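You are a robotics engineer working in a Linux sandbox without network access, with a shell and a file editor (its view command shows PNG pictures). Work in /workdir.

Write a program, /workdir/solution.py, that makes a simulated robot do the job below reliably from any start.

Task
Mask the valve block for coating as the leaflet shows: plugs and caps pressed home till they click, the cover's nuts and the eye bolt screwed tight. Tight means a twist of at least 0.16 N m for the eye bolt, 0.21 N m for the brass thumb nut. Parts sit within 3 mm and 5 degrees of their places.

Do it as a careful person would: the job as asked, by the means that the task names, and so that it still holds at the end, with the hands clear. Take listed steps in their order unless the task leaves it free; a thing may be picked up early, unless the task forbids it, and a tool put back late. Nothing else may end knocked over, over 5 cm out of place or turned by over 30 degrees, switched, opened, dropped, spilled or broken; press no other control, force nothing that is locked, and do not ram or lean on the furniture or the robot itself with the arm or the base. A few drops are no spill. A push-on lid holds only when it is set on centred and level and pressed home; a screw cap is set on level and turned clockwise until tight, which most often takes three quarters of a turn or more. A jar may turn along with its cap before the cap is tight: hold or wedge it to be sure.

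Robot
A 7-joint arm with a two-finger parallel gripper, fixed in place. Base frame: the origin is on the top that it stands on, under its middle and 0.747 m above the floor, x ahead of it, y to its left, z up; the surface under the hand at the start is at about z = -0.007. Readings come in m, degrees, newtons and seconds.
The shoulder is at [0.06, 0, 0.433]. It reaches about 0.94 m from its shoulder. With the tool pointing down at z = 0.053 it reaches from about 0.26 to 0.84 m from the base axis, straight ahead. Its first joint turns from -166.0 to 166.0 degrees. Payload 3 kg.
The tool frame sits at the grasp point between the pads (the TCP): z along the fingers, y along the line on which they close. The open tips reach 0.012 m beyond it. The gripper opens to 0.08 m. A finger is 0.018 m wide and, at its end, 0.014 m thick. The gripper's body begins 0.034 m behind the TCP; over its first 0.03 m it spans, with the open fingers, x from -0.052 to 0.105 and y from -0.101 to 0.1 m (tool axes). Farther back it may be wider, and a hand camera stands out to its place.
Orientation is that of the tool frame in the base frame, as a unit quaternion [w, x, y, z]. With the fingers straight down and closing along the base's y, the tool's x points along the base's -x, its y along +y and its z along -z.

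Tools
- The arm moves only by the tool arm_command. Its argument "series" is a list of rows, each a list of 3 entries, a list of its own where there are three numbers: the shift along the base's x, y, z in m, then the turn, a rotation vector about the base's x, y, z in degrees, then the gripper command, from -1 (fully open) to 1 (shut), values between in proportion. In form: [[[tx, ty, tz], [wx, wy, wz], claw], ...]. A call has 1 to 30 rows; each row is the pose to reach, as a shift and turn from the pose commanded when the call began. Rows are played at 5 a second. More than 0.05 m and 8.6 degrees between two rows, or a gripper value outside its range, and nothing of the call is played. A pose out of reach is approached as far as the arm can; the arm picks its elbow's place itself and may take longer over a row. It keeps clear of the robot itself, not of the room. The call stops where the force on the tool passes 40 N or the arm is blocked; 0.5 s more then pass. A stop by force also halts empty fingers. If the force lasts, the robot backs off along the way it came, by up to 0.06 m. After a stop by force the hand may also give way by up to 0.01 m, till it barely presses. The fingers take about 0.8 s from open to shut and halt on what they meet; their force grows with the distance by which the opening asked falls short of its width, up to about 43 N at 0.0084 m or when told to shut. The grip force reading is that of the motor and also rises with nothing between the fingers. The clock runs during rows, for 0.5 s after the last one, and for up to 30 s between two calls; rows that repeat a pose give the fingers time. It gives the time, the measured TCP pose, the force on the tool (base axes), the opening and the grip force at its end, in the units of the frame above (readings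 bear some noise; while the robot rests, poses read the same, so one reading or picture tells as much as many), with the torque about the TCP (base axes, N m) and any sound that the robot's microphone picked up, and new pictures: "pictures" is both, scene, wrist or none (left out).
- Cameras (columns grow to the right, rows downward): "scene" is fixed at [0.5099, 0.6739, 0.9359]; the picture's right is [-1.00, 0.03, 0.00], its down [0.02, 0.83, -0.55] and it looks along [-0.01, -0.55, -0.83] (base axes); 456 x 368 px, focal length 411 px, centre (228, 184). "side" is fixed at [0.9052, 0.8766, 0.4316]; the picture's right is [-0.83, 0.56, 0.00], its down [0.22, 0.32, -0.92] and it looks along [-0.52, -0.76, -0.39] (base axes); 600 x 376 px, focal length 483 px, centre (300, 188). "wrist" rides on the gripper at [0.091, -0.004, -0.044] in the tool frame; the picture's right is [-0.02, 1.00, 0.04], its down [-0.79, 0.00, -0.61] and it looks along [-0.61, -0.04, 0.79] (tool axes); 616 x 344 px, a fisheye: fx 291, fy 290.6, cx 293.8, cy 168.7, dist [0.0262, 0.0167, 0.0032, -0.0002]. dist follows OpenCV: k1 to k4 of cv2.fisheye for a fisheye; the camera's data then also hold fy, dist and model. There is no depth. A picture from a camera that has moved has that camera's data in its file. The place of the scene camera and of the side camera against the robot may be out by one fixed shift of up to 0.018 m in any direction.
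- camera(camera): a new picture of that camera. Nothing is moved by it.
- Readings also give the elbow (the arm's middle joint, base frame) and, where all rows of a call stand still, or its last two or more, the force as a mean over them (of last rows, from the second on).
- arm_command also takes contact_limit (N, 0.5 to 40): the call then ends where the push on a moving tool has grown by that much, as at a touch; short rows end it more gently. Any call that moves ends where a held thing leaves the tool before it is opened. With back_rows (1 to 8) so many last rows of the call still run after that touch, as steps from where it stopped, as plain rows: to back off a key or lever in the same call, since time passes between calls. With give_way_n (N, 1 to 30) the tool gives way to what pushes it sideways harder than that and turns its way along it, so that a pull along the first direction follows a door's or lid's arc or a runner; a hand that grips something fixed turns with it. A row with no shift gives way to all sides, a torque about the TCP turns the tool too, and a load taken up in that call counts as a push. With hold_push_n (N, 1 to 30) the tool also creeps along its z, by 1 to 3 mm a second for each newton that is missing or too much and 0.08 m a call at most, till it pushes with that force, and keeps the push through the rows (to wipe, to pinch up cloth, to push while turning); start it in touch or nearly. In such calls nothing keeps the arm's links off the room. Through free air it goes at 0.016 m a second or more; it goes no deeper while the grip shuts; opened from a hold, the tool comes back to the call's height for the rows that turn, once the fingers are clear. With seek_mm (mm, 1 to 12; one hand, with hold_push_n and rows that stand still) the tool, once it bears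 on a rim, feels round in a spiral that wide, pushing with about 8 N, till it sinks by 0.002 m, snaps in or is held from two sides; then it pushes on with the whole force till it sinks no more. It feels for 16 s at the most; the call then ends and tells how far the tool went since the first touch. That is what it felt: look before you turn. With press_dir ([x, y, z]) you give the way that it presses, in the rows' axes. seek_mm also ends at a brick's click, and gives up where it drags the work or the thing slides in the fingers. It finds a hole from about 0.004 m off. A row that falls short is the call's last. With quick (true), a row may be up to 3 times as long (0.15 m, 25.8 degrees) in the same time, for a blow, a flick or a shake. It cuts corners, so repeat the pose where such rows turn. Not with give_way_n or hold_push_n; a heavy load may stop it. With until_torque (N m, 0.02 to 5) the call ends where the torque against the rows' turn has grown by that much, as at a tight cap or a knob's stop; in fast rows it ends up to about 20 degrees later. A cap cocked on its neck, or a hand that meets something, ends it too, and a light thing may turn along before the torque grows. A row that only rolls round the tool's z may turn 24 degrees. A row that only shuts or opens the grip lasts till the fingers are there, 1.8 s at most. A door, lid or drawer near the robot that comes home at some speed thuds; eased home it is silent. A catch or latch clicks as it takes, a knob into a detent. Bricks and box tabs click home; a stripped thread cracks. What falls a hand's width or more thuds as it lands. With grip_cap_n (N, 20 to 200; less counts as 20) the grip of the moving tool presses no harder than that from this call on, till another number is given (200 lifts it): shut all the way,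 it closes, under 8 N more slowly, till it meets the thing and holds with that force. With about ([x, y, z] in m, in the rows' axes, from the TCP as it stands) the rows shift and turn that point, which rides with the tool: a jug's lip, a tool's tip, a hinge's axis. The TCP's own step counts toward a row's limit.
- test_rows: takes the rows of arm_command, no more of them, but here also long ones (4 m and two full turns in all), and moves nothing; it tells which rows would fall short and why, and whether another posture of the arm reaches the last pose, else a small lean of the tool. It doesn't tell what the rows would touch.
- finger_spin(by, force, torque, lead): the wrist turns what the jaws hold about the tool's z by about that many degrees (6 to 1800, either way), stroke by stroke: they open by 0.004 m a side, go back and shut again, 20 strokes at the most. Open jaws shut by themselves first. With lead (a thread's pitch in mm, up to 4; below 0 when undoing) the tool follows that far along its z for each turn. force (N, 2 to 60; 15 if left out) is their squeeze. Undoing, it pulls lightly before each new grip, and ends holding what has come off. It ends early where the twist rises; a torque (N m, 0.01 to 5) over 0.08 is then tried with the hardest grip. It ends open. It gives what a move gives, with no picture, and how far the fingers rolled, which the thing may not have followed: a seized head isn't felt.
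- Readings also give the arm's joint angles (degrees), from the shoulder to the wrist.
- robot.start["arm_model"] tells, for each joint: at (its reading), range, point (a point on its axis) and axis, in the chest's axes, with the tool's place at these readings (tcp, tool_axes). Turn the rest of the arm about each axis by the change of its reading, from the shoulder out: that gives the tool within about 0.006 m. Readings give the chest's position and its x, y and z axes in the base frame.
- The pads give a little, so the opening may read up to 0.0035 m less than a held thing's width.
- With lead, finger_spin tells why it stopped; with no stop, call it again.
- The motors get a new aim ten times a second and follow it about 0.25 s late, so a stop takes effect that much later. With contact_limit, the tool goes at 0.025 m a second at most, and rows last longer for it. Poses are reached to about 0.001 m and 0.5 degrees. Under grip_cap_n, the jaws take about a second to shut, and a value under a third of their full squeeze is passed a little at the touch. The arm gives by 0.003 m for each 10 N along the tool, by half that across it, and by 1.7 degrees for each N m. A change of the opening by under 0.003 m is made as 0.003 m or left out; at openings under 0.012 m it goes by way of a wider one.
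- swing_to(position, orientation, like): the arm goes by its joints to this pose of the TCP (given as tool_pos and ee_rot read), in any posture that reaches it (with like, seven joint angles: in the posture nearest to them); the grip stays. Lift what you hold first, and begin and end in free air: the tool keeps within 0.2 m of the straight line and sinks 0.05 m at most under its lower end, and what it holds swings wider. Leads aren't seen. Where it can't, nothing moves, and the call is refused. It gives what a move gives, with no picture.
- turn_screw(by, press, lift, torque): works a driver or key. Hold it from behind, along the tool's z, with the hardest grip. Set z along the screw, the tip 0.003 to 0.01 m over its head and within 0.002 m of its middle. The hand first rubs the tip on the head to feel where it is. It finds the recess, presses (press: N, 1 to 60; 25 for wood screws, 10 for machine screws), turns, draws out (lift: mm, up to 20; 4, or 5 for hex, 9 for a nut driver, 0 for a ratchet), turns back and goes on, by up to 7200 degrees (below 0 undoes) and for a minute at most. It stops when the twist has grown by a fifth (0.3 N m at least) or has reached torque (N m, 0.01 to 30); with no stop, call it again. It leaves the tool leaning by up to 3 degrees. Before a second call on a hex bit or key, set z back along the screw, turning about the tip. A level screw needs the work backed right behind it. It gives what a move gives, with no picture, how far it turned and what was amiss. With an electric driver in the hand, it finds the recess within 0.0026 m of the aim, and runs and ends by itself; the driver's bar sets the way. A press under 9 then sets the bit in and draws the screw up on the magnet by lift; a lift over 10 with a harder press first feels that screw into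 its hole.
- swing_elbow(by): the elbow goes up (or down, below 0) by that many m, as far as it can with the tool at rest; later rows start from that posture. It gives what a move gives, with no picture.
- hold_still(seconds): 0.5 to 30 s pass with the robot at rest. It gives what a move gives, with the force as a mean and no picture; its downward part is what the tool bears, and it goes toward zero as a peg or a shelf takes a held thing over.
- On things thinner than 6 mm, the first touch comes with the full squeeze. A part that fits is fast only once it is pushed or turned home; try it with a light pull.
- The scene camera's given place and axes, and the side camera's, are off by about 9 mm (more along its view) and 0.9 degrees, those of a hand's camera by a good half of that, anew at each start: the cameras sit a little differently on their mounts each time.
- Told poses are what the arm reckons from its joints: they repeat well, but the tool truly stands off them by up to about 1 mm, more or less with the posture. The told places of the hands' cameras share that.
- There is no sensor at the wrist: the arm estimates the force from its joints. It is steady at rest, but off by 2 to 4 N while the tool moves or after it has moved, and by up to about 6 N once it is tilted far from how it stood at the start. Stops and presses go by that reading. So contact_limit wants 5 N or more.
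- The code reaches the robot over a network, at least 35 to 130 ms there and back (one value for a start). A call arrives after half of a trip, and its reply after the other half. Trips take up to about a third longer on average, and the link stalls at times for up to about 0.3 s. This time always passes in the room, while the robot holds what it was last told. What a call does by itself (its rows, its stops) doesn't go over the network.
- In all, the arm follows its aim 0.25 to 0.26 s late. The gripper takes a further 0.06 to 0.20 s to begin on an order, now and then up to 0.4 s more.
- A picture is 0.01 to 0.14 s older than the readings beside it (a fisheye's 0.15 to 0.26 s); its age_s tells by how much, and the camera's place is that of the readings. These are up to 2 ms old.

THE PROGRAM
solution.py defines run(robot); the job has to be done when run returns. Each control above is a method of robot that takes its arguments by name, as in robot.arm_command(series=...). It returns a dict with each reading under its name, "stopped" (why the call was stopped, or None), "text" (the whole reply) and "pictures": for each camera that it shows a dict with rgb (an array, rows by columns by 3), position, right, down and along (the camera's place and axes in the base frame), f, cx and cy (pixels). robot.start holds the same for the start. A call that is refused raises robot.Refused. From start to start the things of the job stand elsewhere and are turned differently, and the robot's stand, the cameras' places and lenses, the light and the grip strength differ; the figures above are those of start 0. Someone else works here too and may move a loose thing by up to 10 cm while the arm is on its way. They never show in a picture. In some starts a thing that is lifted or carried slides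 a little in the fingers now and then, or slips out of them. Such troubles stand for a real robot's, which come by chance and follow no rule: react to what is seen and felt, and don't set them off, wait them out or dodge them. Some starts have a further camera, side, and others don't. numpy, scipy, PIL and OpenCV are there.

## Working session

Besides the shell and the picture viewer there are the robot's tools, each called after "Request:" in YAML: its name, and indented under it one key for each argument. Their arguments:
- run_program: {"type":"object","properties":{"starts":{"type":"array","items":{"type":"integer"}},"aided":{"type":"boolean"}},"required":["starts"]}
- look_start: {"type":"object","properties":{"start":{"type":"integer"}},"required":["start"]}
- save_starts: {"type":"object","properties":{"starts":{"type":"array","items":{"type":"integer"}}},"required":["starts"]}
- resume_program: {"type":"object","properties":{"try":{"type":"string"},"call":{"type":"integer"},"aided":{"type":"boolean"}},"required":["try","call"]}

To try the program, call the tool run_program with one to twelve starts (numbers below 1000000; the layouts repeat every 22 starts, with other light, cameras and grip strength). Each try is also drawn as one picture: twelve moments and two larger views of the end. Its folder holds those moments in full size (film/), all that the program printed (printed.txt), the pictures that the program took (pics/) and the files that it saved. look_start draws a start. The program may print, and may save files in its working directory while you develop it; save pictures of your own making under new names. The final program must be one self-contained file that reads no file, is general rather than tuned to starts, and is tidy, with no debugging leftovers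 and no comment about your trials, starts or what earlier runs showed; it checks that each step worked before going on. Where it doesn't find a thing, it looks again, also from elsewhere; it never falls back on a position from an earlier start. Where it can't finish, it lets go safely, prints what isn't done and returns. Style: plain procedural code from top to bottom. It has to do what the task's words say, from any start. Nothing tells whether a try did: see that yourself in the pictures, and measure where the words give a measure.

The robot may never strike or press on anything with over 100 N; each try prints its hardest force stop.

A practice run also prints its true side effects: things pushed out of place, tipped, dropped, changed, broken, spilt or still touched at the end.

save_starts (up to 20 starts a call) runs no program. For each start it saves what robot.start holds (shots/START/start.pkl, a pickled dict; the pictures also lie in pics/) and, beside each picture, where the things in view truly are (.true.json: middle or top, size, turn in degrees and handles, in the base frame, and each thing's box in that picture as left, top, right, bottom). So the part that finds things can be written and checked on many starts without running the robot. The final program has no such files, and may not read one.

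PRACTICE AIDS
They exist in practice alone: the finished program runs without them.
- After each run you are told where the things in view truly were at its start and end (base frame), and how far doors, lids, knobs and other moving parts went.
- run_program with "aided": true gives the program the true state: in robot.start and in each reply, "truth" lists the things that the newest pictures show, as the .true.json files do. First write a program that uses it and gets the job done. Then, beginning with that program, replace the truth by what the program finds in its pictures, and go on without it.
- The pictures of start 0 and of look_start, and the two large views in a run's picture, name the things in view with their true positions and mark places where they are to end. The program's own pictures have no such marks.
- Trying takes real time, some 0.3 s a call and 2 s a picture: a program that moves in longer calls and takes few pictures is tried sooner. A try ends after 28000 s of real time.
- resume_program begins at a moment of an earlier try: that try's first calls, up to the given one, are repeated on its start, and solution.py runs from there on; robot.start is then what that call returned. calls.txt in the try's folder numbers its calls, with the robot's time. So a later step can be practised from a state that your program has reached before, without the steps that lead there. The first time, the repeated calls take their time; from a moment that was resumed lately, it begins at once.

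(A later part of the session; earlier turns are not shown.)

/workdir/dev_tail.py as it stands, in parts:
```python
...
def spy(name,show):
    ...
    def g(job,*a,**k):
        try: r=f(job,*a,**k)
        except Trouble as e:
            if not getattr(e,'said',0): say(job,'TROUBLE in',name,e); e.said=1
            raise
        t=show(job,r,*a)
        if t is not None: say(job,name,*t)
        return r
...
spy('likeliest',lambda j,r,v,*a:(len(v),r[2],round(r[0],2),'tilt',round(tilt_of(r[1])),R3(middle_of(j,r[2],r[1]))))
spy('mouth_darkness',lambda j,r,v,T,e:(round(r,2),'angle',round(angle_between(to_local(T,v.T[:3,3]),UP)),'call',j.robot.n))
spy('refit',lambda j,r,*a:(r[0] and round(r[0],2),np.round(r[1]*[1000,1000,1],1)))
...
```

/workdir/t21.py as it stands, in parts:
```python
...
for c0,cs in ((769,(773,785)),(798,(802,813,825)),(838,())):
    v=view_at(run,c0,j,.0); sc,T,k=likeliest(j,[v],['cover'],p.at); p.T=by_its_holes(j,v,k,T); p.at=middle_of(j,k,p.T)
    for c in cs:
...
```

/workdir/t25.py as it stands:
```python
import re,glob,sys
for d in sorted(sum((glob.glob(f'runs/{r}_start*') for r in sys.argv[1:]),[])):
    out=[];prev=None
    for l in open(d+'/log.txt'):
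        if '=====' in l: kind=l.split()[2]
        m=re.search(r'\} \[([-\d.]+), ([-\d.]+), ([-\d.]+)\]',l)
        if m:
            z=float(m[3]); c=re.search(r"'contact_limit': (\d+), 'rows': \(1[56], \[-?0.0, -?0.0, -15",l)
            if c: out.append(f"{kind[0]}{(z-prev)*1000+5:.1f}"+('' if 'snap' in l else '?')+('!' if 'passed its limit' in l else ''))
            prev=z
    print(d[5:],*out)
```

Request:
run_program:
  starts: [148,144,133,137,139,145,146,147,149,150,151,153]

```text
start 148: the program ran to its end; ended at 1438 s after 960 calls; force stops 1, the hardest at 48 N; side effects: mk block was pushed out of place; picture: runs/047_start148/film.png
truly, at the start (base frame, m): flange cover middle [0.465, 0.032, 0.004], turned 141.0 degrees; red masking plug middle [0.359, 0.184, 0.01], turned -84.0 degrees; red masking plug middle [0.455, 0.588, 0.01], turned 7.0 degrees; blue masking plug middle [0.557, 0.561, 0.006], turned -125.0 degrees; blue masking plug middle [0.397, 0.206, 0.006], turned -8.0 degrees; blue masking plug middle [0.338, 0.244, 0.006], turned 80.0 degrees; green masking plug middle [0.222, 0.423, 0.005], turned -143.0 degrees; green masking plug middle [0.378, 0.543, 0.005], turned 150.0 degrees; yellow stud cap middle [0.226, 0.049, 0.005], turned -90.0 degrees; yellow stud cap middle [0.576, 0.247, 0.005], turned 15.0 degrees; yellow stud cap middle [0.447, 0.237, 0.005], turned -162.0 degrees; yellow stud cap middle [0.568, 0.357, 0.005], turned 165.0 degrees; brass thumb nut middle [0.333, 0.007, 0.006], turned -94.0 degrees; brass thumb nut middle [0.519, 0.184, 0.006], turned 110.0 degrees; eye bolt middle [0.469, 0.339, 0.005], turned 12.0 degrees; plug holder middle [0.458, 0.452, 0.044], turned 16.0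 degrees
truly, at the end (base frame, m): flange cover middle [0.465, 0.032, 0.004], turned 141.0 degrees; red masking plug middle [0.375, 0.383, 0.042], turned -57.0 degrees; red masking plug middle [0.33, 0.333, 0.042], turned 162.0 degrees; blue masking plug middle [0.382, 0.332, 0.042], turned -90.0 degrees; blue masking plug middle [0.307, 0.308, 0.042], turned -46.0 degrees; blue masking plug middle [0.3, 0.359, 0.042], turned -129.0 degrees; green masking plug middle [0.352, 0.358, 0.042], turned 165.0 degrees; green masking plug middle [0.359, 0.306, 0.042], turned 37.0 degrees; yellow stud cap middle [0.276, 0.336, 0.05], turned -27.0 degrees; yellow stud cap middle [0.574, 0.247, 0.005], turned -78.0 degrees; yellow stud cap middle [0.338, 0.28, 0.051], turned -64.0 degrees; yellow stud cap middle [0.568, 0.357, 0.005], turned 165.0 degrees; brass thumb nut middle [0.333, 0.007, 0.006], turned -94.0 degrees; brass thumb nut middle [0.519, 0.184, 0.006], turned 110.0 degrees; eye bolt middle [0.469, 0.339, 0.005], turned 12.0 degrees; plug holder middle [0.458, 0.452, 0.044], turned 16.0 degrees
Trying again, since no cap is to be made out where one was seen.
Trying again, since no cap is to be made out where one was seen.
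Trying again, since no cap is to be made out where one was seen.
Trying again, since no cap is to be made out where one was seen.
Stopped, since no cap is to be found that can be fitted. Not fitted: cap, cap, cover, nut, nut, eye bolt.

start 144: the program ran to its end; ended at 1725 s after 1050 calls; force stops 0; side effects: none; picture: runs/047_start144/film.png
truly, at the start (base frame, m): flange cover middle [0.847, 0.283, 0.004], turned -26.0 degrees; red masking plug middle [0.512, 0.27, 0.01], turned 68.0 degrees; red masking plug middle [0.268, 0.106, 0.01], turned 165.0 degrees; blue masking plug middle [0.596, 0.351, 0.006], turned 16.0 degrees; blue masking plug middle [0.417, 0.351, 0.006], turned -179.0 degrees; blue masking plug middle [0.51, 0.372, 0.006], turned 171.0 degrees; green masking plug middle [0.206, 0.142, 0.005], turned 59.0 degrees; green masking plug middle [0.215, 0.327, 0.005], turned -175.0 degrees; yellow stud cap middle [0.606, 0.249, 0.005], turned 139.0 degrees; yellow stud cap middle [0.132, 0.314, 0.005], turned -166.0 degrees; yellow stud cap middle [0.857, 0.062, 0.005], turned -3.0 degrees; yellow stud cap middle [0.31, 0.348, 0.005], turned 41.0 degrees; brass thumb nut middle [0.394, 0.443, 0.006], turned -142.0 degrees; brass thumb nut middle [0.218, 0.507, 0.006], turned -119.0 degrees; eye bolt middle [0.341, 0.145, 0.005], turned -128.0 degrees; plug holder middle [0.237, 0.241, 0.008], turned -164.0 degrees
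truly, at the end (base frame, m): flange cover middle [0.63, 0.085, 0.046], turned 154.0 degrees; red masking plug middle [0.505, 0.147, 0.041], turned 35.0 degrees; red masking plug middle [0.448, 0.176, 0.041], turned 51.0 degrees; blue masking plug middle [0.488, 0.114, 0.041], turned 51.0 degrees; blue masking plug middle [0.494, 0.195, 0.041], turned 14.0 degrees; blue masking plug middle [0.534, 0.133, 0.041], turned 46.0 degrees; green masking plug middle [0.477, 0.162, 0.041], turned 135.0 degrees; green masking plug middle [0.522, 0.181, 0.041], turned 16.0 degrees; yellow stud cap middle [0.516, 0.098, 0.048], turned -165.0 degrees; yellow stud cap middle [0.466, 0.211, 0.048], turned 29.0 degrees; yellow stud cap middle [0.552, 0.168, 0.048], turned -151.0 degrees; yellow stud cap middle [0.431, 0.141, 0.049], turned 164.0 degrees; brass thumb nut middle [0.645, 0.115, 0.061], turned 13.0 degrees; brass thumb nut middle [0.615, 0.055, 0.061], turned 50.0 degrees; eye bolt middle [0.569, 0.111, 0.049], turned -109.0 degrees; valve block middle [0.546, 0.127, 0.031], turned 153.0 degrees

start 133: the program ran to its end; ended at 1929 s after 1167 calls; force stops 0; side effects: none; picture: runs/047_start133/film.png
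truly, at the start (base frame, m): flange cover middle [0.098, 0.496, 0.006], turned 69.0 degrees; red masking plug middle [0.751, 0.274, 0.012], turned -57.0 degrees; red masking plug middle [0.482, 0.154, 0.012], turned 90.0 degrees; blue masking plug middle [0.787, 0.069, 0.008], turned 148.0 degrees; blue masking plug middle [0.604, 0.096, 0.009], turned 27.0 degrees; blue masking plug middle [0.547, 0.062, 0.008], turned -37.0 degrees; green masking plug middle [0.749, 0.067, 0.007], turned -20.0 degrees; green masking plug middle [0.528, 0.13, 0.007], turned -70.0 degrees; yellow stud cap middle [0.32, 0.029, 0.007], turned -126.0 degrees; yellow stud cap middle [0.724, 0.107, 0.007], turned 46.0 degrees; yellow stud cap middle [0.471, 0.058, 0.007], turned 127.0 degrees; yellow stud cap middle [0.065, 0.264, 0.007], turned -101.0 degrees; brass thumb nut middle [0.296, 0.185, 0.008], turned 160.0 degrees; brass thumb nut middle [-0.007, 0.277, 0.008], turned -9.0 degrees; eye bolt middle [0.693, 0.321, 0.007], turned -177.0 degrees; valve block middle [0.329, 0.31, 0.035], turned 5.0 degrees
truly, at the end (base frame, m): flange cover middle [0.226, 0.297, 0.052], turned 5.0 degrees; red masking plug middle [0.447, 0.32, 0.045], turned 57.0 degrees; red masking plug middle [0.377, 0.313, 0.045], turned 33.0 degrees; blue masking plug middle [0.416, 0.275, 0.045], turned 3.0 degrees; blue masking plug middle [0.373, 0.353, 0.045], turned 18.0 degrees; blue masking plug middle [0.343, 0.309, 0.045], turned 130.0 degrees; green masking plug middle [0.382, 0.272, 0.045], turned 10.0 degrees; green masking plug middle [0.412, 0.316, 0.045], turned 25.0 degrees; yellow stud cap middle [0.451, 0.277, 0.054], turned -159.0 degrees; yellow stud cap middle [0.347, 0.266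, 0.055], turned -118.0 degrees; yellow stud cap middle [0.338, 0.352, 0.055], turned 55.0 degrees; yellow stud cap middle [0.442, 0.363, 0.054], turned 146.0 degrees; brass thumb nut middle [0.23, 0.261, 0.067], turned -85.0 degrees; brass thumb nut middle [0.223, 0.334, 0.067], turned 79.0 degrees; eye bolt middle [0.297, 0.309, 0.054], turned 162.0 degrees; valve block middle [0.328, 0.308, 0.035], turned 6.0 degrees
Trying again, since the red does not go into its place.
Trying again, since a swing ended short: the held thing left the tool; the commanded pose is now the measured one.
Trying again, since the hand could not rise: stopped in row 1: the held thing left the tool; the commanded pose is now the measured one.
Trying again, since the hand could not rise: stopped in row 4: the held thing left the tool; the commanded pose is now the measured one.

start 137: the program crashed; ended at 43 s after 31 calls; force stops 0; side effects: none; picture: runs/047_start137/film.png
truly, at the start (base frame, m): flange cover middle [0.13, 0.399, 0.001], turned -35.0 degrees; red masking plug middle [0.41, -0.144, 0.007], turned 58.0 degrees; red masking plug middle [0.333, -0.098, 0.007], turned 123.0 degrees; blue masking plug middle [0.371, -0.222, 0.003], turned 153.0 degrees; blue masking plug middle [0.648, -0.11, 0.003], turned 111.0 degrees; blue masking plug middle [0.56, -0.089, 0.003], turned -23.0 degrees; green masking plug middle [0.7, -0.266, 0.002], turned -148.0 degrees; green masking plug middle [0.261, -0.016, 0.002], turned -132.0 degrees; yellow stud cap middle [0.369, -0.078, 0.002], turned 110.0 degrees; yellow stud cap middle [0.27, 0.053, 0.002], turned 135.0 degrees; yellow stud cap middle [0.255, 0.114, 0.002], turned 27.0 degrees; yellow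 stud cap middle [0.483, -0.201, 0.002], turned -66.0 degrees; brass thumb nut middle [0.353, 0.299, 0.003], turned 42.0 degrees; brass thumb nut middle [0.359, -0.348, 0.003], turned -94.0 degrees; eye bolt middle [0.678, -0.326, 0.002], turned 173.0 degrees; leaflet middle [0.582, 0.202, 0.12], turned -49.0 degrees
truly, at the end (base frame, m): flange cover middle [0.13, 0.399, 0.001], turned -35.0 degrees; red masking plug middle [0.41, -0.144, 0.007], turned 58.0 degrees; red masking plug middle [0.333, -0.098, 0.007], turned 123.0 degrees; blue masking plug middle [0.371, -0.222, 0.003], turned 153.0 degrees; blue masking plug middle [0.648, -0.11, 0.003], turned 111.0 degrees; blue masking plug middle [0.56, -0.089, 0.003], turned -23.0 degrees; green masking plug middle [0.7, -0.266, 0.002], turned -148.0 degrees; green masking plug middle [0.261, -0.016, 0.002], turned -132.0 degrees; yellow stud cap middle [0.369, -0.078, 0.002], turned 110.0 degrees; yellow stud cap middle [0.27, 0.053, 0.002], turned 135.0 degrees; yellow stud cap middle [0.255, 0.114, 0.002], turned 27.0 degrees; yellow stud cap middle [0.483, -0.201, 0.002], turned -66.0 degrees; brass thumb nut middle [0.353, 0.299, 0.003], turned 42.0 degrees; brass thumb nut middle [0.359, -0.348, 0.003], turned -94.0 degrees; eye bolt middle [0.678, -0.326, 0.002], turned 173.0 degrees; valve block middle [0.419, 0.039, 0.028], turned -41.0 degrees
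Traceback (most recent call last):
  File "solution.py", line 2154, in run
    do_the_job(job)
    ~~~~~~~~~~^^^^^
  File "solution.py", line 2136, in do_the_job
    survey(job)
    ~~~~~~^^^^^
  File "solution.py", line 1309, in survey
    views = measure_block(job, views)
  File "solution.py", line 1221, in measure_block
    calibrate(job, views)
    ~~~~~~~~~^^^^^^^^^^^^
  File "solution.py", line 732, in calibrate
    fit = least_squares(misfits, start, loss='soft_l1', f_scale=0.4)
  File "solution.py", line 725, in misfits
    seen = [(project(view, to_base(job.block, job.size * HOLE_PLACES[view.holes])) - view.pixels).ravel()
                                                                     ^^^^^^^^^^
AttributeError: 'Record' object has no attribute 'holes'

start 139: the program ran to its end; ended at 1628 s after 1025 calls; force stops 1, the hardest at 40 N; side effects: none; picture: runs/047_start139/film.png
truly, at the start (base frame, m): flange cover middle [0.141, 0.353, 0.003], turned -157.0 degrees; red masking plug middle [0.696, 0.142, 0.009], turned -110.0 degrees; red masking plug middle [0.809, 0.261, 0.009], turned -145.0 degrees; blue masking plug middle [0.556, 0.342, 0.006], turned 120.0 degrees; blue masking plug middle [0.756, 0.315, 0.006], turned -108.0 degrees; blue masking plug middle [0.579, 0.22, 0.006], turned -76.0 degrees; green masking plug middle [0.749, 0.373, 0.004], turned 82.0 degrees; green masking plug middle [0.468, 0.242, 0.004], turned -17.0 degrees; yellow stud cap middle [0.311, 0.231, 0.005], turned -89.0 degrees; yellow stud cap middle [0.358, 0.098, 0.005], turned -91.0 degrees; yellow stud cap middle [0.655, 0.437, 0.005], turned 45.0 degrees; yellow stud cap middle [0.383, 0.248, 0.005], turned -59.0 degrees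; brass thumb nut middle [0.433, 0.176, 0.006], turned 82.0 degrees; brass thumb nut middle [0.19, 0.179, 0.006], turned -71.0 degrees; eye bolt middle [0.618, 0.156, 0.005], turned -178.0 degrees; valve block middle [0.378, 0.382, 0.03], turned -14.0 degrees
truly, at the end (base frame, m): flange cover middle [0.284, 0.403, 0.045], turned 167.0 degrees; red masking plug middle [0.42, 0.371, 0.04], turned 52.0 degrees; red masking plug middle [0.482, 0.356, 0.04], turned -8.0 degrees; blue masking plug middle [0.389, 0.378, 0.04], turned 126.0 degrees; blue masking plug middle [0.428, 0.407, 0.04], turned 6.0 degrees; blue masking plug middle [0.442, 0.327, 0.04], turned -39.0 degrees; green masking plug middle [0.451, 0.363, 0.04], turned -31.0 degrees; green masking plug middle [0.411, 0.334, 0.04], turned -9.0 degrees; yellow stud cap middle [0.379, 0.34, 0.047], turned -117.0 degrees; yellow stud cap middle [0.491, 0.394, 0.047], turned -107.0 degrees; yellow stud cap middle [0.472, 0.317, 0.047], turned -165.0 degrees; yellow stud cap middle [0.398, 0.416, 0.047], turned 135.0 degrees; brass thumb nut middle [0.277, 0.37, 0.06], turned 17.0 degrees; brass thumb nut middle [0.293, 0.436, 0.06], turned 178.0 degrees; eye bolt middle [0.349, 0.391, 0.048], turned -102.0 degrees; valve block middle [0.376, 0.381, 0.03], turned -13.0 degrees
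Trying again, since the green no longer lies as it did.

start 145: the program ran to its end; ended at 1336 s after 876 calls; force stops 1, the hardest at 40 N; side effects: none; picture: runs/047_start145/film.png
truly, at the start (base frame, m): flange cover middle [0.62, 0.447, 0.004], turned -50.0 degrees; red masking plug middle [0.068, 0.486, 0.01], turned 170.0 degrees; red masking plug middle [0.224, 0.498, 0.01], turned -166.0 degrees; blue masking plug middle [-0.01, 0.429, 0.006], turned 87.0 degrees; blue masking plug middle [-0.01, 0.255, 0.006], turned -111.0 degrees; blue masking plug middle [0.343, 0.466, 0.006], turned -164.0 degrees; green masking plug middle [0.12, 0.415, 0.005], turned -58.0 degrees; green masking plug middle [0.084, 0.385, 0.005], turned 171.0 degrees; yellow stud cap middle [0.749, 0.351, 0.005], turned 114.0 degrees; yellow stud cap middle [0.679, 0.267, 0.005], turned 35.0 degrees; yellow stud cap middle [0.273, 0.384, 0.005], turned -94.0 degrees; yellow stud cap middle [0.46, 0.405, 0.005], turned -149.0 degrees; brass thumb nut middle [0.041, 0.384, 0.006], turned -144.0 degrees; brass thumb nut middle [0.288, 0.434, 0.006], turned -60.0 degrees; eye bolt middle [0.189, 0.189, 0.005], turned 119.0 degrees; valve block middle [0.419, 0.257, 0.031], turned 180.0 degrees
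truly, at the end (base frame, m): flange cover middle [0.62, 0.447, 0.004], turned -50.0 degrees; red masking plug middle [0.309, 0.258, 0.04], turned 69.0 degrees; red masking plug middle [0.373, 0.258, 0.04], turned 61.0 degrees; blue masking plug middle [0.373, 0.22, 0.04], turned 79.0 degrees; blue masking plug middle [0.341, 0.295, 0.04], turned 71.0 degrees; blue masking plug middle [0.406, 0.258, 0.04], turned 73.0 degrees; green masking plug middle [0.341, 0.258, 0.04], turned -176.0 degrees; green masking plug middle [0.373, 0.295, 0.04], turned 42.0 degrees; yellow stud cap middle [0.406, 0.297, 0.048], turned 26.0 degrees; yellow stud cap middle [0.309, 0.218, 0.048], turned 97.0 degrees; yellow stud cap middle [0.273, 0.384, 0.005], turned -94.0 degrees; yellow stud cap middle [0.405, 0.218, 0.048], turned 149.0 degrees; brass thumb nut middle [0.041, 0.384, 0.006], turned -144.0 degrees; brass thumb nut middle [0.288, 0.434, 0.006], turned -60.0 degrees; eye bolt middle [0.189, 0.189, 0.005], turned 119.0 degrees; valve block middle [0.419, 0.257, 0.031], turned 180.0 degrees
Trying again, since the cap no longer lies as it did.
Trying again, since the hand could not rise: stopped in row 3: the held thing left the tool; the commanded pose is now the measured one.
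Trying again, since the cap no longer lies as it did.
Trying again, since the cap no longer lies as it did.
Trying again, since the cap no longer lies as it did.
Trying again, since the cap no longer lies as it did.
Trying again, since the cap no longer lies as it did.
Trying again, since the cap no longer lies as it did.
Trying again, since the cap no longer lies as it did.
Trying again, since the cap no longer lies as it did.
Trying again, since the cap no longer lies as it did.
Trying again, since the cap no longer lies as it did.
Stopped, since no try with a cap has worked. Not fitted: cap, cover, nut, nut, eye bolt.

start 146: the program ran to its end; ended at 1809 s after 1092 calls; force stops 0; side effects: none; picture: runs/047_start146/film.png
truly, at the start (base frame, m): flange cover middle [0.343, -0.11, 0.006], turned 65.0 degrees; red masking plug middle [0.814, -0.065, 0.012], turned 58.0 degrees; red masking plug middle [0.766, -0.044, 0.012], turned 96.0 degrees; blue masking plug middle [0.354, 0.142, 0.008], turned -20.0 degrees; blue masking plug middle [0.805, 0.216, 0.008], turned 112.0 degrees; blue masking plug middle [0.889, 0.109, 0.008], turned 119.0 degrees; green masking plug middle [0.62, 0.086, 0.007], turned -42.0 degrees; green masking plug middle [0.481, 0.112, 0.007], turned -50.0 degrees; yellow stud cap middle [0.3, 0.175, 0.007], turned 171.0 degrees; yellow stud cap middle [0.429, 0.127, 0.007], turned 165.0 degrees; yellow stud cap middle [0.523, 0.012, 0.007], turned 127.0 degrees; yellow stud cap middle [0.884, 0.047, 0.007], turned -5.0 degrees; brass thumb nut middle [0.572, 0.013, 0.008], turned 161.0 degrees; brass thumb nut middle [0.387, 0.383, 0.008], turned -91.0 degrees; eye bolt middle [0.721, 0.257, 0.007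], turned -99.0 degrees; leaflet middle [0.496, 0.488, 0.131], turned -15.0 degrees
truly, at the end (base frame, m): flange cover middle [0.392, 0.244, 0.052], turned 168.0 degrees; red masking plug middle [0.542, 0.211, 0.046], turned -66.0 degrees; red masking plug middle [0.611, 0.196, 0.046], turned 11.0 degrees; blue masking plug middle [0.507, 0.218, 0.046], turned 89.0 degrees; blue masking plug middle [0.568, 0.163, 0.046], turned -98.0 degrees; blue masking plug middle [0.551, 0.252, 0.046], turned 13.0 degrees; green masking plug middle [0.533, 0.17, 0.046], turned -90.0 degrees; green masking plug middle [0.577, 0.203, 0.046], turned -83.0 degrees; yellow stud cap middle [0.62, 0.239, 0.054], turned -130.0 degrees; yellow stud cap middle [0.517, 0.261, 0.054], turned -134.0 degrees; yellow stud cap middle [0.498, 0.176, 0.054], turned 162.0 degrees; yellow stud cap middle [0.602, 0.153, 0.055], turned -137.0 degrees; brass thumb nut middle [0.384, 0.207, 0.068], turned 116.0 degrees; brass thumb nut middle [0.399, 0.28, 0.068], turned -84.0 degrees; eye bolt middle [0.464, 0.232, 0.055], turned -179.0 degrees; valve block middle [0.493, 0.221, 0.036], turned -12.0 degrees
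Trying again, since a swing ended short: the held thing left the tool; the commanded pose is now the measured one.
Trying again, since the eye bolt does not go into its place.

start 147: the program ran to its end; ended at 1807 s after 1093 calls; force stops 0; side effects: none; picture: runs/047_start147/film.png
truly, at the start (base frame, m): flange cover middle [0.282, -0.144, -0.003], turned 56.0 degrees; red masking plug middle [0.587, -0.293, 0.004], turned 20.0 degrees; red masking plug middle [0.771, -0.294, 0.004], turned 158.0 degrees; blue masking plug middle [0.517, -0.206, 0.0], turned 156.0 degrees; blue masking plug middle [0.663, -0.079, 0.0], turned -4.0 degrees; blue masking plug middle [0.522, -0.335, 0.0], turned -120.0 degrees; green masking plug middle [0.38, -0.229, -0.001], turned -80.0 degrees; green masking plug middle [0.589, -0.376, -0.001], turned -69.0 degrees; yellow stud cap middle [0.717, -0.37, -0.001], turned -163.0 degrees; yellow stud cap middle [0.741, -0.057, -0.001], turned -19.0 degrees; yellow stud cap middle [0.418, -0.173, -0.001], turned 170.0 degrees; yellow stud cap middle [0.83, -0.09, -0.001], turned 15.0 degrees; brass thumb nut middle [0.3, 0.105, 0.0], turned -138.0 degrees; brass thumb nut middle [0.249, 0.142, 0.0], turned 93.0 degrees; eye bolt middle [0.657, -0.383, -0.001], turned 108.0 degrees; valve block middle [0.463, -0.08, 0.026], turned -14.0 degrees
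truly, at the end (base frame, m): flange cover middle [0.367, -0.058, 0.042], turned 166.0 degrees; red masking plug middle [0.574, -0.108, 0.036], turned 1.0 degrees; red masking plug middle [0.509, -0.092, 0.036], turned 5.0 degrees; blue masking plug middle [0.518, -0.054, 0.036], turned -40.0 degrees; blue masking plug middle [0.532, -0.138, 0.036], turned -92.0 degrees; blue masking plug middle [0.476, -0.084, 0.036], turned -111.0 degrees; green masking plug middle [0.541, -0.1, 0.036], turned 5.0 degrees; green masking plug middle [0.499, -0.13, 0.036], turned -108.0 degrees; yellow stud cap middle [0.584, -0.068, 0.044], turned 120.0 degrees; yellow stud cap middle [0.486, -0.044, 0.044], turned 13.0 degrees; yellow stud cap middle [0.466, -0.124, 0.044], turned 22.0 degrees; yellow stud cap middle [0.564, -0.148, 0.044], turned -65.0 degrees; brass thumb nut middle [0.358, -0.092, 0.057], turned -176.0 degrees; brass thumb nut middle [0.375, -0.023, 0.057], turned 70.0 degrees; eye bolt middle [0.435, -0.07, 0.045], turned -85.0 degrees; valve block middle [0.463, -0.081, 0.026], turned -14.0 degrees
Trying again, since a swing ended short: the held thing left the tool; the commanded pose is now the measured one.

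start 149: the program ran to its end; ended at 1961 s after 1205 calls; force stops 1, the hardest at 40 N; side effects: none; picture: runs/047_start149/film.png
truly, at the start (base frame, m): flange cover middle [0.225, 0.298, 0.007], turned 125.0 degrees; red masking plug middle [0.794, 0.148, 0.013], turned 92.0 degrees; red masking plug middle [0.497, 0.093, 0.013], turned -135.0 degrees; blue masking plug middle [0.751, 0.092, 0.009], turned -68.0 degrees; blue masking plug middle [0.601, 0.032, 0.009], turned -79.0 degrees; blue masking plug middle [0.436, 0.131, 0.009], turned 74.0 degrees; green masking plug middle [0.592, 0.346, 0.008], turned 38.0 degrees; green masking plug middle [0.823, 0.337, 0.008], turned 49.0 degrees; yellow stud cap middle [0.367, 0.015, 0.008], turned 164.0 degrees; yellow stud cap middle [0.349, 0.098, 0.008], turned 89.0 degrees; yellow stud cap middle [0.636, 0.136, 0.008], turned -152.0 degrees; yellow stud cap middle [0.582, 0.144, 0.008], turned 51.0 degrees; brass thumb nut middle [0.267, 0.227, 0.009], turned 100.0 degrees; brass thumb nut middle [0.587, 0.098, 0.009], turned 141.0 degrees; eye bolt middle [0.84, 0.065, 0.008], turned -149.0 degrees; valve block middle [0.443, 0.233, 0.036], turned 6.0 degrees
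truly, at the end (base frame, m): flange cover middle [0.342, 0.221, 0.052], turned 7.0 degrees; red masking plug middle [0.492, 0.238, 0.046], turned 56.0 degrees; red masking plug middle [0.56, 0.246, 0.046], turned 28.0 degrees; blue masking plug middle [0.531, 0.201, 0.046], turned -95.0 degrees; blue masking plug middle [0.457, 0.234, 0.046], turned -101.0 degrees; blue masking plug middle [0.487, 0.278, 0.046], turned 41.0 degrees; green masking plug middle [0.526, 0.242, 0.046], turned -96.0 degrees; green masking plug middle [0.496, 0.197, 0.046], turned 10.0 degrees; yellow stud cap middle [0.555, 0.288, 0.054], turned -109.0 degrees; yellow stud cap middle [0.462, 0.191, 0.054], turned -53.0 degrees; yellow stud cap middle [0.565, 0.203, 0.054], turned -150.0 degrees; yellow stud cap middle [0.453, 0.277, 0.055], turned -100.0 degrees; brass thumb nut middle [0.338, 0.257, 0.068], turned -116.0 degrees; brass thumb nut middle [0.346, 0.184, 0.068], turned 76.0 degrees; eye bolt middle [0.412, 0.233, 0.055], turned -110.0 degrees; valve block middle [0.443, 0.232, 0.036], turned 7.0 degrees
Trying again, since no cap is to be made out where one was seen.
Trying again, since the cap no longer lies as it did.
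Trying again, since the cap no longer lies as it did.
Trying again, since the cap no longer lies as it did.
Trying again, since the cap no longer lies as it did.

start 150: the program ran to its end; ended at 1676 s after 993 calls; force stops 3, the hardest at 40 N; side effects: none; picture: runs/047_start150/film.png
truly, at the start (base frame, m): flange cover middle [0.053, 0.48, 0.0], turned 88.0 degrees; red masking plug middle [0.614, 0.356, 0.006], turned -160.0 degrees; red masking plug middle [0.645, 0.146, 0.006], turned -133.0 degrees; blue masking plug middle [0.791, 0.093, 0.003], turned -90.0 degrees; blue masking plug middle [0.586, 0.099, 0.003], turned -71.0 degrees; blue masking plug middle [0.798, 0.144, 0.003], turned 62.0 degrees; green masking plug middle [0.846, 0.256, 0.001], turned 56.0 degrees; green masking plug middle [0.661, 0.062, 0.001], turned -143.0 degrees; yellow stud cap middle [0.146, 0.423, 0.002], turned 35.0 degrees; yellow stud cap middle [0.698, 0.139, 0.002], turned 146.0 degrees; yellow stud cap middle [0.313, 0.013, 0.002], turned -55.0 degrees; yellow stud cap middle [0.459, 0.08, 0.002], turned 47.0 degrees; brass thumb nut middle [0.687, 0.321, 0.002], turned -126.0 degrees; brass thumb nut middle [0.35, 0.076, 0.002], turned -44.0 degrees; eye bolt middle [0.519, 0.149, 0.001], turned 43.0 degrees; valve block middle [0.381, 0.281, 0.027], turned 33.0 degrees
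truly, at the end (base frame, m): flange cover middle [0.299, 0.227, 0.042], turned 33.0 degrees; red masking plug middle [0.416, 0.303, 0.037], turned 29.0 degrees; red masking plug middle [0.47, 0.337, 0.037], turned -33.0 degrees; blue masking plug middle [0.464, 0.288, 0.037], turned 5.0 degrees; blue masking plug middle [0.39, 0.286, 0.037], turned 163.0 degrees; blue masking plug middle [0.396, 0.334, 0.037], turned 29.0 degrees; green masking plug middle [0.443, 0.32, 0.037], turned 36.0 degrees; green masking plug middle [0.437, 0.271, 0.037], turned 21.0 degrees; yellow stud cap middle [0.492, 0.304, 0.044], turned -56.0 degrees; yellow stud cap middle [0.449, 0.37, 0.044], turned -95.0 degrees; yellow stud cap middle [0.411, 0.252, 0.044], turned -74.0 degrees; yellow stud cap middle [0.368, 0.319, 0.044], turned -24.0 degrees; brass thumb nut middle [0.281, 0.256, 0.057], turned -70.0 degrees; brass thumb nut middle [0.318, 0.199, 0.057], turned -37.0 degrees; eye bolt middle [0.353, 0.266, 0.045], turned 7.0 degrees; valve block middle [0.379, 0.278, 0.027], turned 33.0 degrees

start 151: the program ran to its end; ended at 1867 s after 1131 calls; force stops 1, the hardest at 40 N; side effects: none; picture: runs/047_start151/film.png
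truly, at the start (base frame, m): flange cover middle [0.102, 0.51, 0.006], turned -71.0 degrees; red masking plug middle [0.389, -0.131, 0.013], turned -92.0 degrees; red masking plug middle [0.607, -0.074, 0.013], turned 113.0 degrees; blue masking plug middle [0.633, -0.273, 0.009], turned 17.0 degrees; blue masking plug middle [0.336, -0.159, 0.009], turned -17.0 degrees; blue masking plug middle [0.562, -0.26, 0.009], turned -144.0 degrees; green masking plug middle [0.697, -0.201, 0.007], turned 39.0 degrees; green masking plug middle [0.452, -0.128, 0.007], turned 60.0 degrees; yellow stud cap middle [0.243, -0.007, 0.007], turned 74.0 degrees; yellow stud cap middle [0.283, 0.221, 0.007], turned 72.0 degrees; yellow stud cap middle [0.39, 0.306, 0.007], turned 174.0 degrees; yellow stud cap middle [0.656, -0.322, 0.007], turned -89.0 degrees; brass thumb nut middle [0.523, -0.387, 0.009], turned -15.0 degrees; brass thumb nut middle [0.434, -0.265, 0.009], turned 72.0 degrees; eye bolt middle [0.392, -0.24, 0.007], turned 121.0 degrees; leaflet middle [0.656, 0.18, 0.142], turned -46.0 degrees
truly, at the end (base frame, m): flange cover middle [0.329, 0.139, 0.053], turned 148.0 degrees; red masking plug middle [0.52, 0.022, 0.046], turned -27.0 degrees; red masking plug middle [0.459, 0.059, 0.046], turned -23.0 degrees; blue masking plug middle [0.468, 0.005, 0.046], turned -34.0 degrees; blue masking plug middle [0.481, 0.094, 0.046], turned -35.0 degrees; blue masking plug middle [0.429, 0.077, 0.046], turned 76.0 degrees; green masking plug middle [0.49, 0.04, 0.046], turned -34.0 degrees; green masking plug middle [0.438, 0.023, 0.046], turned -13.0 degrees; yellow stud cap middle [0.452, 0.115, 0.055], turned -161.0 degrees; yellow stud cap middle [0.406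, 0.04, 0.055], turned -127.0 degrees; yellow stud cap middle [0.543, 0.059, 0.055], turned -124.0 degrees; yellow stud cap middle [0.497, -0.016, 0.056], turned -138.0 degrees; brass thumb nut middle [0.347, 0.171, 0.069], turned 55.0 degrees; brass thumb nut middle [0.308, 0.107, 0.069], turned 147.0 degrees; eye bolt middle [0.392, 0.105, 0.056], turned -4.0 degrees; valve block middle [0.417, 0.085, 0.036], turned -31.0 degrees
Trying again, since the eye bolt does not go into its place.
Trying again, since the eye bolt does not go into its place.

start 153: the program ran to its end; ended at 1860 s after 1151 calls; force stops 0; side effects: none; picture: runs/047_start153/film.png
truly, at the start (base frame, m): flange cover middle [0.068, 0.454, 0.001], turned -73.0 degrees; red masking plug middle [0.844, 0.163, 0.007], turned 4.0 degrees; red masking plug middle [0.779, 0.274, 0.007], turned 124.0 degrees; blue masking plug middle [0.564, 0.066, 0.003], turned -31.0 degrees; blue masking plug middle [0.826, 0.011, 0.003], turned -25.0 degrees; blue masking plug middle [0.733, -0.036, 0.003], turned -154.0 degrees; green masking plug middle [0.584, 0.02, 0.002], turned 166.0 degrees; green masking plug middle [0.698, 0.082, 0.002], turned 130.0 degrees; yellow stud cap middle [0.251, 0.284, 0.002], turned -140.0 degrees; yellow stud cap middle [0.853, 0.234, 0.002], turned -131.0 degrees; yellow stud cap middle [0.275, 0.126, 0.002], turned -7.0 degrees; yellow stud cap middle [0.476, -0.024, 0.002], turned -17.0 degrees; brass thumb nut middle [0.448, 0.025, 0.003], turned 70.0 degrees; brass thumb nut middle [0.367, 0.084, 0.003], turned 153.0 degrees; eye bolt middle [0.889, 0.073, 0.002], turned 43.0 degrees; leaflet middle [0.368, 0.435, 0.124],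 turned -3.0 degrees
truly, at the end (base frame, m): flange cover middle [0.358, 0.189, 0.043], turned -173.0 degrees; red masking plug middle [0.56, 0.212, 0.037], turned 25.0 degrees; red masking plug middle [0.496, 0.205, 0.037], turned 3.0 degrees; blue masking plug middle [0.464, 0.201, 0.037], turned 137.0 degrees; blue masking plug middle [0.492, 0.242, 0.037], turned -12.0 degrees; blue masking plug middle [0.532, 0.171, 0.037], turned -94.0 degrees; green masking plug middle [0.5, 0.168, 0.037], turned -93.0 degrees; green masking plug middle [0.528, 0.209, 0.037], turned 26.0 degrees; yellow stud cap middle [0.555, 0.251, 0.044], turned 28.0 degrees; yellow stud cap middle [0.564, 0.173, 0.044], turned 22.0 degrees; yellow stud cap middle [0.469, 0.162, 0.046], turned -10.0 degrees; yellow stud cap middle [0.46, 0.241, 0.044], turned 7.0 degrees; brass thumb nut middle [0.362, 0.156, 0.057], turned 20.0 degrees; brass thumb nut middle [0.354, 0.223, 0.057], turned 86.0 degrees; eye bolt middle [0.423, 0.201, 0.045], turned -152.0 degrees; valve block middle [0.451, 0.2, 0.028], turned 6.0 degrees
Trying again, since the hand could not rise: stopped in row 3: the held thing left the tool; the commanded pose is now the measured one.
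Trying again, since the eye bolt does not go into its place.
```

```bash
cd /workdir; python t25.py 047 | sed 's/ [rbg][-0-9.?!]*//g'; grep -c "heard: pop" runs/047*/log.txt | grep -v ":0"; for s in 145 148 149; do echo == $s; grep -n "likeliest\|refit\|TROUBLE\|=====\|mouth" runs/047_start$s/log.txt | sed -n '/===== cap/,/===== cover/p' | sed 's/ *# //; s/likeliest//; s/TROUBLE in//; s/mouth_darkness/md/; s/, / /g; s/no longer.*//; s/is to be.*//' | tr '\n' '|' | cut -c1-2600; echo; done
```

```text
047_start133 c2.0 c1.6 c2.2? c1.4 c1.2
047_start137
047_start139 c1.9 c1.9 c2.4 c2.8? c2.5
047_start144 c2.7? c1.5 c2.3? c2.0 c2.1 c1.3
047_start145 c1.0 c0.7 c1.6
047_start146 c1.3 c1.1 c2.1 c2.0
047_start147 c0.9 c1.1 c2.1? c1.4 c2.3? c1.4
047_start148 c2.9? c2.1 c2.8
047_start149 c2.2 c2.5? c2.3 c1.5 c2.1? c1.4
047_start150 c2.3? c1.1 c0.0 c2.2? c1.5 c0.8
047_start151 c-0.2 c0.7 c1.1? c1.4 c1.3
047_start153 c1.4 c1.8 c0.1 c1.9? c1.0
== 145
362:===== cap 409 654.9 02:40|365: 1 cap 0.98 tilt 90 [0.461 0.405 0.005]|369: 2 cap 0.99 tilt 90 [0.461 0.405 0.005]|370:md 0.51 angle 129 call 416|376:refit 0.96 [0.5 0.4 0.3]|389: 1 cap 0.95 tilt 180 [0.2 0.452 0.01]|394: 2 cap 0.97 tilt 0 [0.2 0.452 0.01]|395:md -0.0 angle 41 call 439|399:refit 0.99 [ 0.2 -0.4  0. ]|430:===== cap 472 745.3 02:41|433: 1 cap 0.97 tilt 90 [0.273 0.385 0.005]|437: 2 cap 0.98 tilt 90 [0.274 0.385 0.005]|438:md 0.42 angle 130 call 479|444:refit 0.57 [ 0.3  1.  -2.1]|445: pick the cap |453: 1 nut 0.9 tilt 0 [0.289 0.434 0.006]|456: 2 nut 0.92 tilt 0 [0.289 0.435 0.006]|461: 1 cap 0.97 tilt 90 [0.679 0.266 0.005]|465: 2 cap 0.95 tilt 90 [0.68 0.266 0.005]|466:md 0.68 angle 133 call 504|471:refit 0.97 [-0.  -0.   0.9]|482: 1 cap 0.94 tilt 90 [0.396 0.407 0.005]|485: 2 cap 0.94 tilt 90 [0.396 0.407 0.005]|486:md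 0.66 angle 43 call 522|492:refit 0.98 [ 1.   0.7 -1.6]|505: 1 cap 0.93 tilt 180 [0.451 0.407 0.01]|509: 2 cap 0.94 tilt 0 [0.451 0.407 0.01]|510:md -0.05 angle 41 call 544|514:refit 0.96 [0.3 0.  0. ]|525: pick the hand could not rise: stopped in row 3: the held thing left the tool; the commanded pose is now the measured one|538: 1 cap 0.98 tilt 90 [0.75 0.35 0.005]|541: 2 cap 0.97 tilt 90 [0.75 0.35 0.005]|542:md 0.91 angle 129 call 575|547:refit 0.99 [-0.4  0.2  1. ]|558: 1 cap 0.96 tilt 90 [0.198 0.448 0.005]|561: 2 cap 0.98 tilt 90 [0.198 0.447 0.005]|562:md -0.02 angle 134 call 593|566:refit 0.97 [0.9 0.8 0.1]|579: 1 cap 0.93 tilt 180 [0.193 0.444 0.01]|583: 2 cap 0.96 tilt 0 [0.193 0.444 0.01]|584:md -0.01 angle 41 call 613|588:refit 0.99 [ 0.  -0.5  0. ]|617:===== cap 644 989.5 02:44|620: 1 nut 0.92 tilt 0 [0.041 0.384 0.006]|623: 2 nut 0.92 tilt 0 [0.041 0.384 0.006]|627: 1 cap 0.94 tilt 180 [0.397 0.409 0.01]|631: 2 cap 0.96 tilt 0 [0.397 0.409 0.01]|632:md 0.0 angle 41 call 657|636:refit 0.98 [-0.2 -0.4  0. ]|670:===== cap 693 1055.3 02:44|673: 1 cap 0.97 tilt 90 [0.274 0.384 0.005]|677: 2 cap 0.98 tilt 90 [0.274 0.384 0.005]|678:md 0.51 angle 130 call 700|684:refit 0.57 [ 0.6  1.6 -1.7]|685: pick the cap |693: 1 cap 0.97 tilt 90 [0.274 0.384 0.005]|697: 2 cap 0.98 tilt 90 [0.274 0.384 0.005]|698:md 0.37 angle 130 call 718|704:refit 0.57 [ 0.1  1.1 -1.7]|705: pick the cap |713: 1 cap 0.97 tilt 90 [0.274 0.384 0.005]|717: 2 cap 0.98 tilt 90 [0.274 0.384 0.005]|718:md 0.38 angle 130 call 736|726:refit 0.58 [ 0.4  1.  -2.9]|727: pick the cap |734: 1 cap 0.97 tilt 90 [0.274 0.384 0.005]|738: 2 cap 0.98 tilt 90 [0.274 0.385 0.005]|739:md 0.48 angle 130 call 755|745:refit 0.58 [ 0.4  1.5 -1.8]|746: pick the cap |75

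== 148
421:===== cap 467 759.0 02:42|424: 1 cap 0.88 tilt 90 [0.448 0.237 0.005]|428: 2 cap 0.88 tilt 90 [0.447 0.237 0.005]|429:md -0.03 angle 46 call 474|434:refit 0.9 [ 0.4 -0.1 -1.1]|446: 1 cap 0.0 tilt 90 [0.416 0.201 0.005]|447: inspect no cap |454: 1 cap 0.91 tilt 90 [0.227 0.049 0.005]|458: 2 cap 0.91 tilt 90 [0.227 0.049 0.005]|459:md -0.04 angle 43 call 501|464:refit 0.92 [0.  0.2 1.6]|474: 1 cap 0.9 tilt 90 [0.336 0.119 0.005]|478: 2 cap 0.93 tilt 90 [0.335 0.119 0.005]|479:md -0.03 angle 37 call 519|483:refit 0.99 [-0.2 -0.  -0.9]|496: 1 cap 0.84 tilt 180 [0.34 0.126 0.009]|500: 2 cap 0.92 tilt 180 [0.34 0.126 0.009]|501:md -0.01 angle 129 call 539|505:refit 0.94 [-0.6 -0.4  0. ]|539:===== cap 575 923.8 02:44|542: 1 cap 0.87 tilt 90 [0.448 0.25 0.005]|546: 2 cap 0.88 tilt 90 [0.447 0.25 0.005]|547:md -0.1 angle 46 call 582|552:refit 0.89 [-0.1  0.   1.2]|566: 1 cap 0.91 tilt 90 [0.335 0.121 0.005]|570: 2 cap 0.94 tilt 90 [0.336 0.121 0.005]|571:md -0.01 angle 40 call 604|575:refit 0.99 [-0.2  0.3 -0.5]|588: 1 cap 0.91 tilt 90 [0.33 0.115 0.005]|592: 2 cap 0.93 tilt 90 [0.329 0.116 0.005]|593:md -0.02 angle 40 call 624|597:refit 0.99 [-0.2 -0.1 -1.1]|610: 1 cap 0.0 tilt 90 [0.377 0.169 0.005]|611: inspect no cap |618: 1 nut 0.87 tilt 0 [0.334 0.007 0.005]|623: 2 nut 0.88 tilt 0 [0.334 0.007 0.005]|628: 1 cap 0.9 tilt 90 [0.326 0.131 0.005]|631: 2 cap 0.92 tilt 90 [0.326 0.131 0.005]|632:md -0.02 angle 36 call 659|638:refit 0.92 [ 0.6 -0.2  1.7]|651: 1 nut 0.78 tilt 0 [0.403 0.5 0.005]|655: 2 nut 0.42 tilt 0 [0.427 0.491 0.005]|656: inspect no cap |665: 1 nut 0.86 tilt 0 [0.52 0.184 0.005]|668: 2 nut 0.87 tilt 0 [0.52 0.184 0.005]|672: 1 cap 0.9 tilt 90 [0.576 0.248 0.005]|675: 2 cap 0.87 tilt 90 [0.576 0.247 0.005]|676:md 0.48 angle 132 call 699|681:refit 0.86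 [-0.4  0.5  1.9]|692: 1 cap 0.0 tilt 90 [0.457 0.241 0.005]|693: inspect no cap |700: 1 nut 0.86 tilt 90 [0.57 0.358 0.01]|704: 2 nut 0.76 tilt 90 [0.569 0.358 0.01]|707: 1 cap 0.0 tilt 90 [0.377 0.169 0.005]|708: inspect no cap |711: 1 cap 0.91 tilt 90 [0.326 0.13 0.005]|715: 2 cap 0.93 tilt 90 [0.325 0.13 0.005]|716:md -0.09 angle 37 call 735|722:refit 0.93 [ 0.8 -0.6  0.2]|734: 1 cap 0.91 tilt 90 [0.455 0.141 0.005]|738: 2 cap 0.94 tilt 90 [0.455 0.142 0.005]|739:md 0.03 angle 40 call 756|743:refit 0.99 [-0.5 -0.4  0.1]|756: 1 cap 0.83 tilt 180 [0.442 0.161 0.009]|759: 2 cap 0.92 tilt 180 [0.442 0.162 0.009]|760:md -0.02 angle 125 call 775|764:refit 0.97 [-1.1  0.   0. ]|813:===== cap 826 1282.0 02:47|816: 1 cap 0.0 tilt 90 [0.456 0.241 0.005]|817: inspect no cap |820: 1 nut 0.86 tilt 90 [0.

== 149
367:===== cap 424 683.2 02:41|371: 1 cap 0.98 tilt 90 [0.582 0.144 0.007]|375: 2 cap 0.98 tilt 90 [0.582 0.144 0.007]|376:md -0.05 angle 44 call 432|381:refit 0.98 [-0.5  0.3  0.9]|393: 1 cap 1.0 tilt 90 [0.44 0.032 0.007]|396: 2 cap 0.99 tilt 90 [0.44 0.032 0.007]|397:md 0.52 angle 127 call 451|403:refit 0.99 [-1.6  0.5  1.1]|416: 1 cap 0.0 tilt 90 [0.486 0.076 0.007]|417: inspect no cap |427: 1 cap 0.99 tilt 90 [0.435 0.033 0.007]|431: 2 cap 0.98 tilt 90 [0.436 0.033 0.007]|432:md 0.53 angle 127 call 483|437:refit 0.99 [ 0.6 -0.1 -1. ]|449: 1 cap 0.94 tilt 90 [0.701 0.072 0.007]|452: 2 cap 0.96 tilt 90 [0.701 0.072 0.007]|453:md -0.06 angle 39 call 502|457:refit 0.96 [ 0.2 -0.2  0.7]|470: 1 cap 0.97 tilt 180 [0.663 0.057 0.012]|473: 2 cap 0.98 tilt 0 [0.663 0.056 0.012]|474:md -0.1 angle 44 call 521|478:refit 0.99 [0.6 0.1 0. ]|517:===== cap 562 895.6 02:43|520: 1 cap 0.98 tilt 90 [0.349 0.097 0.007]|524: 2 cap 0.99 tilt 90 [0.349 0.098 0.007]|525:md -0.04 angle 37 call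 569|529:refit 0.99 [ 0.1  0.8 -0.1]|542: 1 cap 0.96 tilt 180 [0.557 0.032 0.012]|546: 2 cap 0.97 tilt 0 [0.557 0.032 0.012]|547:md -0.01 angle 38 call 589|551:refit 0.99 [-0.1  0.2  0. ]|584:===== cap 624 988.6 02:45|587: 1 nut 0.91 tilt 0 [0.587 0.097 0.008]|591: 2 nut 0.92 tilt 0 [0.587 0.097 0.008]|596: 1 cap 0.99 tilt 90 [0.367 0.014 0.007]|600: 2 cap 0.98 tilt 90 [0.366 0.014 0.007]|601:md 0.04 angle 38 call 639|605:refit 1.0 [-1.4  0.6 -0.6]|618: 1 cap 0.96 tilt 180 [0.423 0.075 0.012]|622: 2 cap 0.97 tilt 0 [0.423 0.075 0.012]|623:md -0.02 angle 38 call 659|627:refit 0.99 [-0.3  0.7  0. ]|678:===== cap 712 1114.9 02:46|681: 1 cap 0.99 tilt 90 [0.636 0.136 0.007]|685: 2 cap 0.98 tilt 90 [0.636 0.136 0.007]|686:md 0.67 angle 127 call 719|692:refit 0.62 [-1.2 -0.7  0.5]|693: pick the cap |705: 1 nut 0.92 tilt 0 [0.267 0.226 0.008]|709: 2 nut 0.9 tilt 0 [0.267 0.226 0.008]|714: 1 cap 0.93 tilt 90 [0.635 0.136 0.007]|717: 2 cap 0.95 tilt 90 [0.635 0.136 0.007]|718:md 0.49 angle 133 call 748|723:refit 0.63 [-1.3 -0.7 -0.3]|724: pick the cap |735: 1 cap 0.98 tilt 90 [0.636 0.136 0.007]|739: 2 cap 0.99 tilt 90 [0.636 0.136 0.007]|740:md 0.65 angle 127 call 768|746:refit 0.63 [-1.3 -0.6  0.2]|747: pick the cap |758: 1 cap 0.99 tilt 90 [0.636 0.136 0.007]|762: 2 cap 0.99 tilt 90 [0.636 0.136 0.007]|763:md 0.69 angle 127 call 789|769:refit 0.63 [-2.  -0.4 -0.3]|770: pick the cap |782: 1 cap 0.99 tilt 90 [0.636 0.136 0.007]|786: 2 cap 0.99 tilt 90 [0.636 0.136 0.007]|787:md 0.67 angle 127 call 811|792:refit 0.99 [ 0.2 -0.1  0.5]|805: 1 cap 0.97 tilt 180 [0.702 0.093 0.012]|808: 2 cap 0.97 ti
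```

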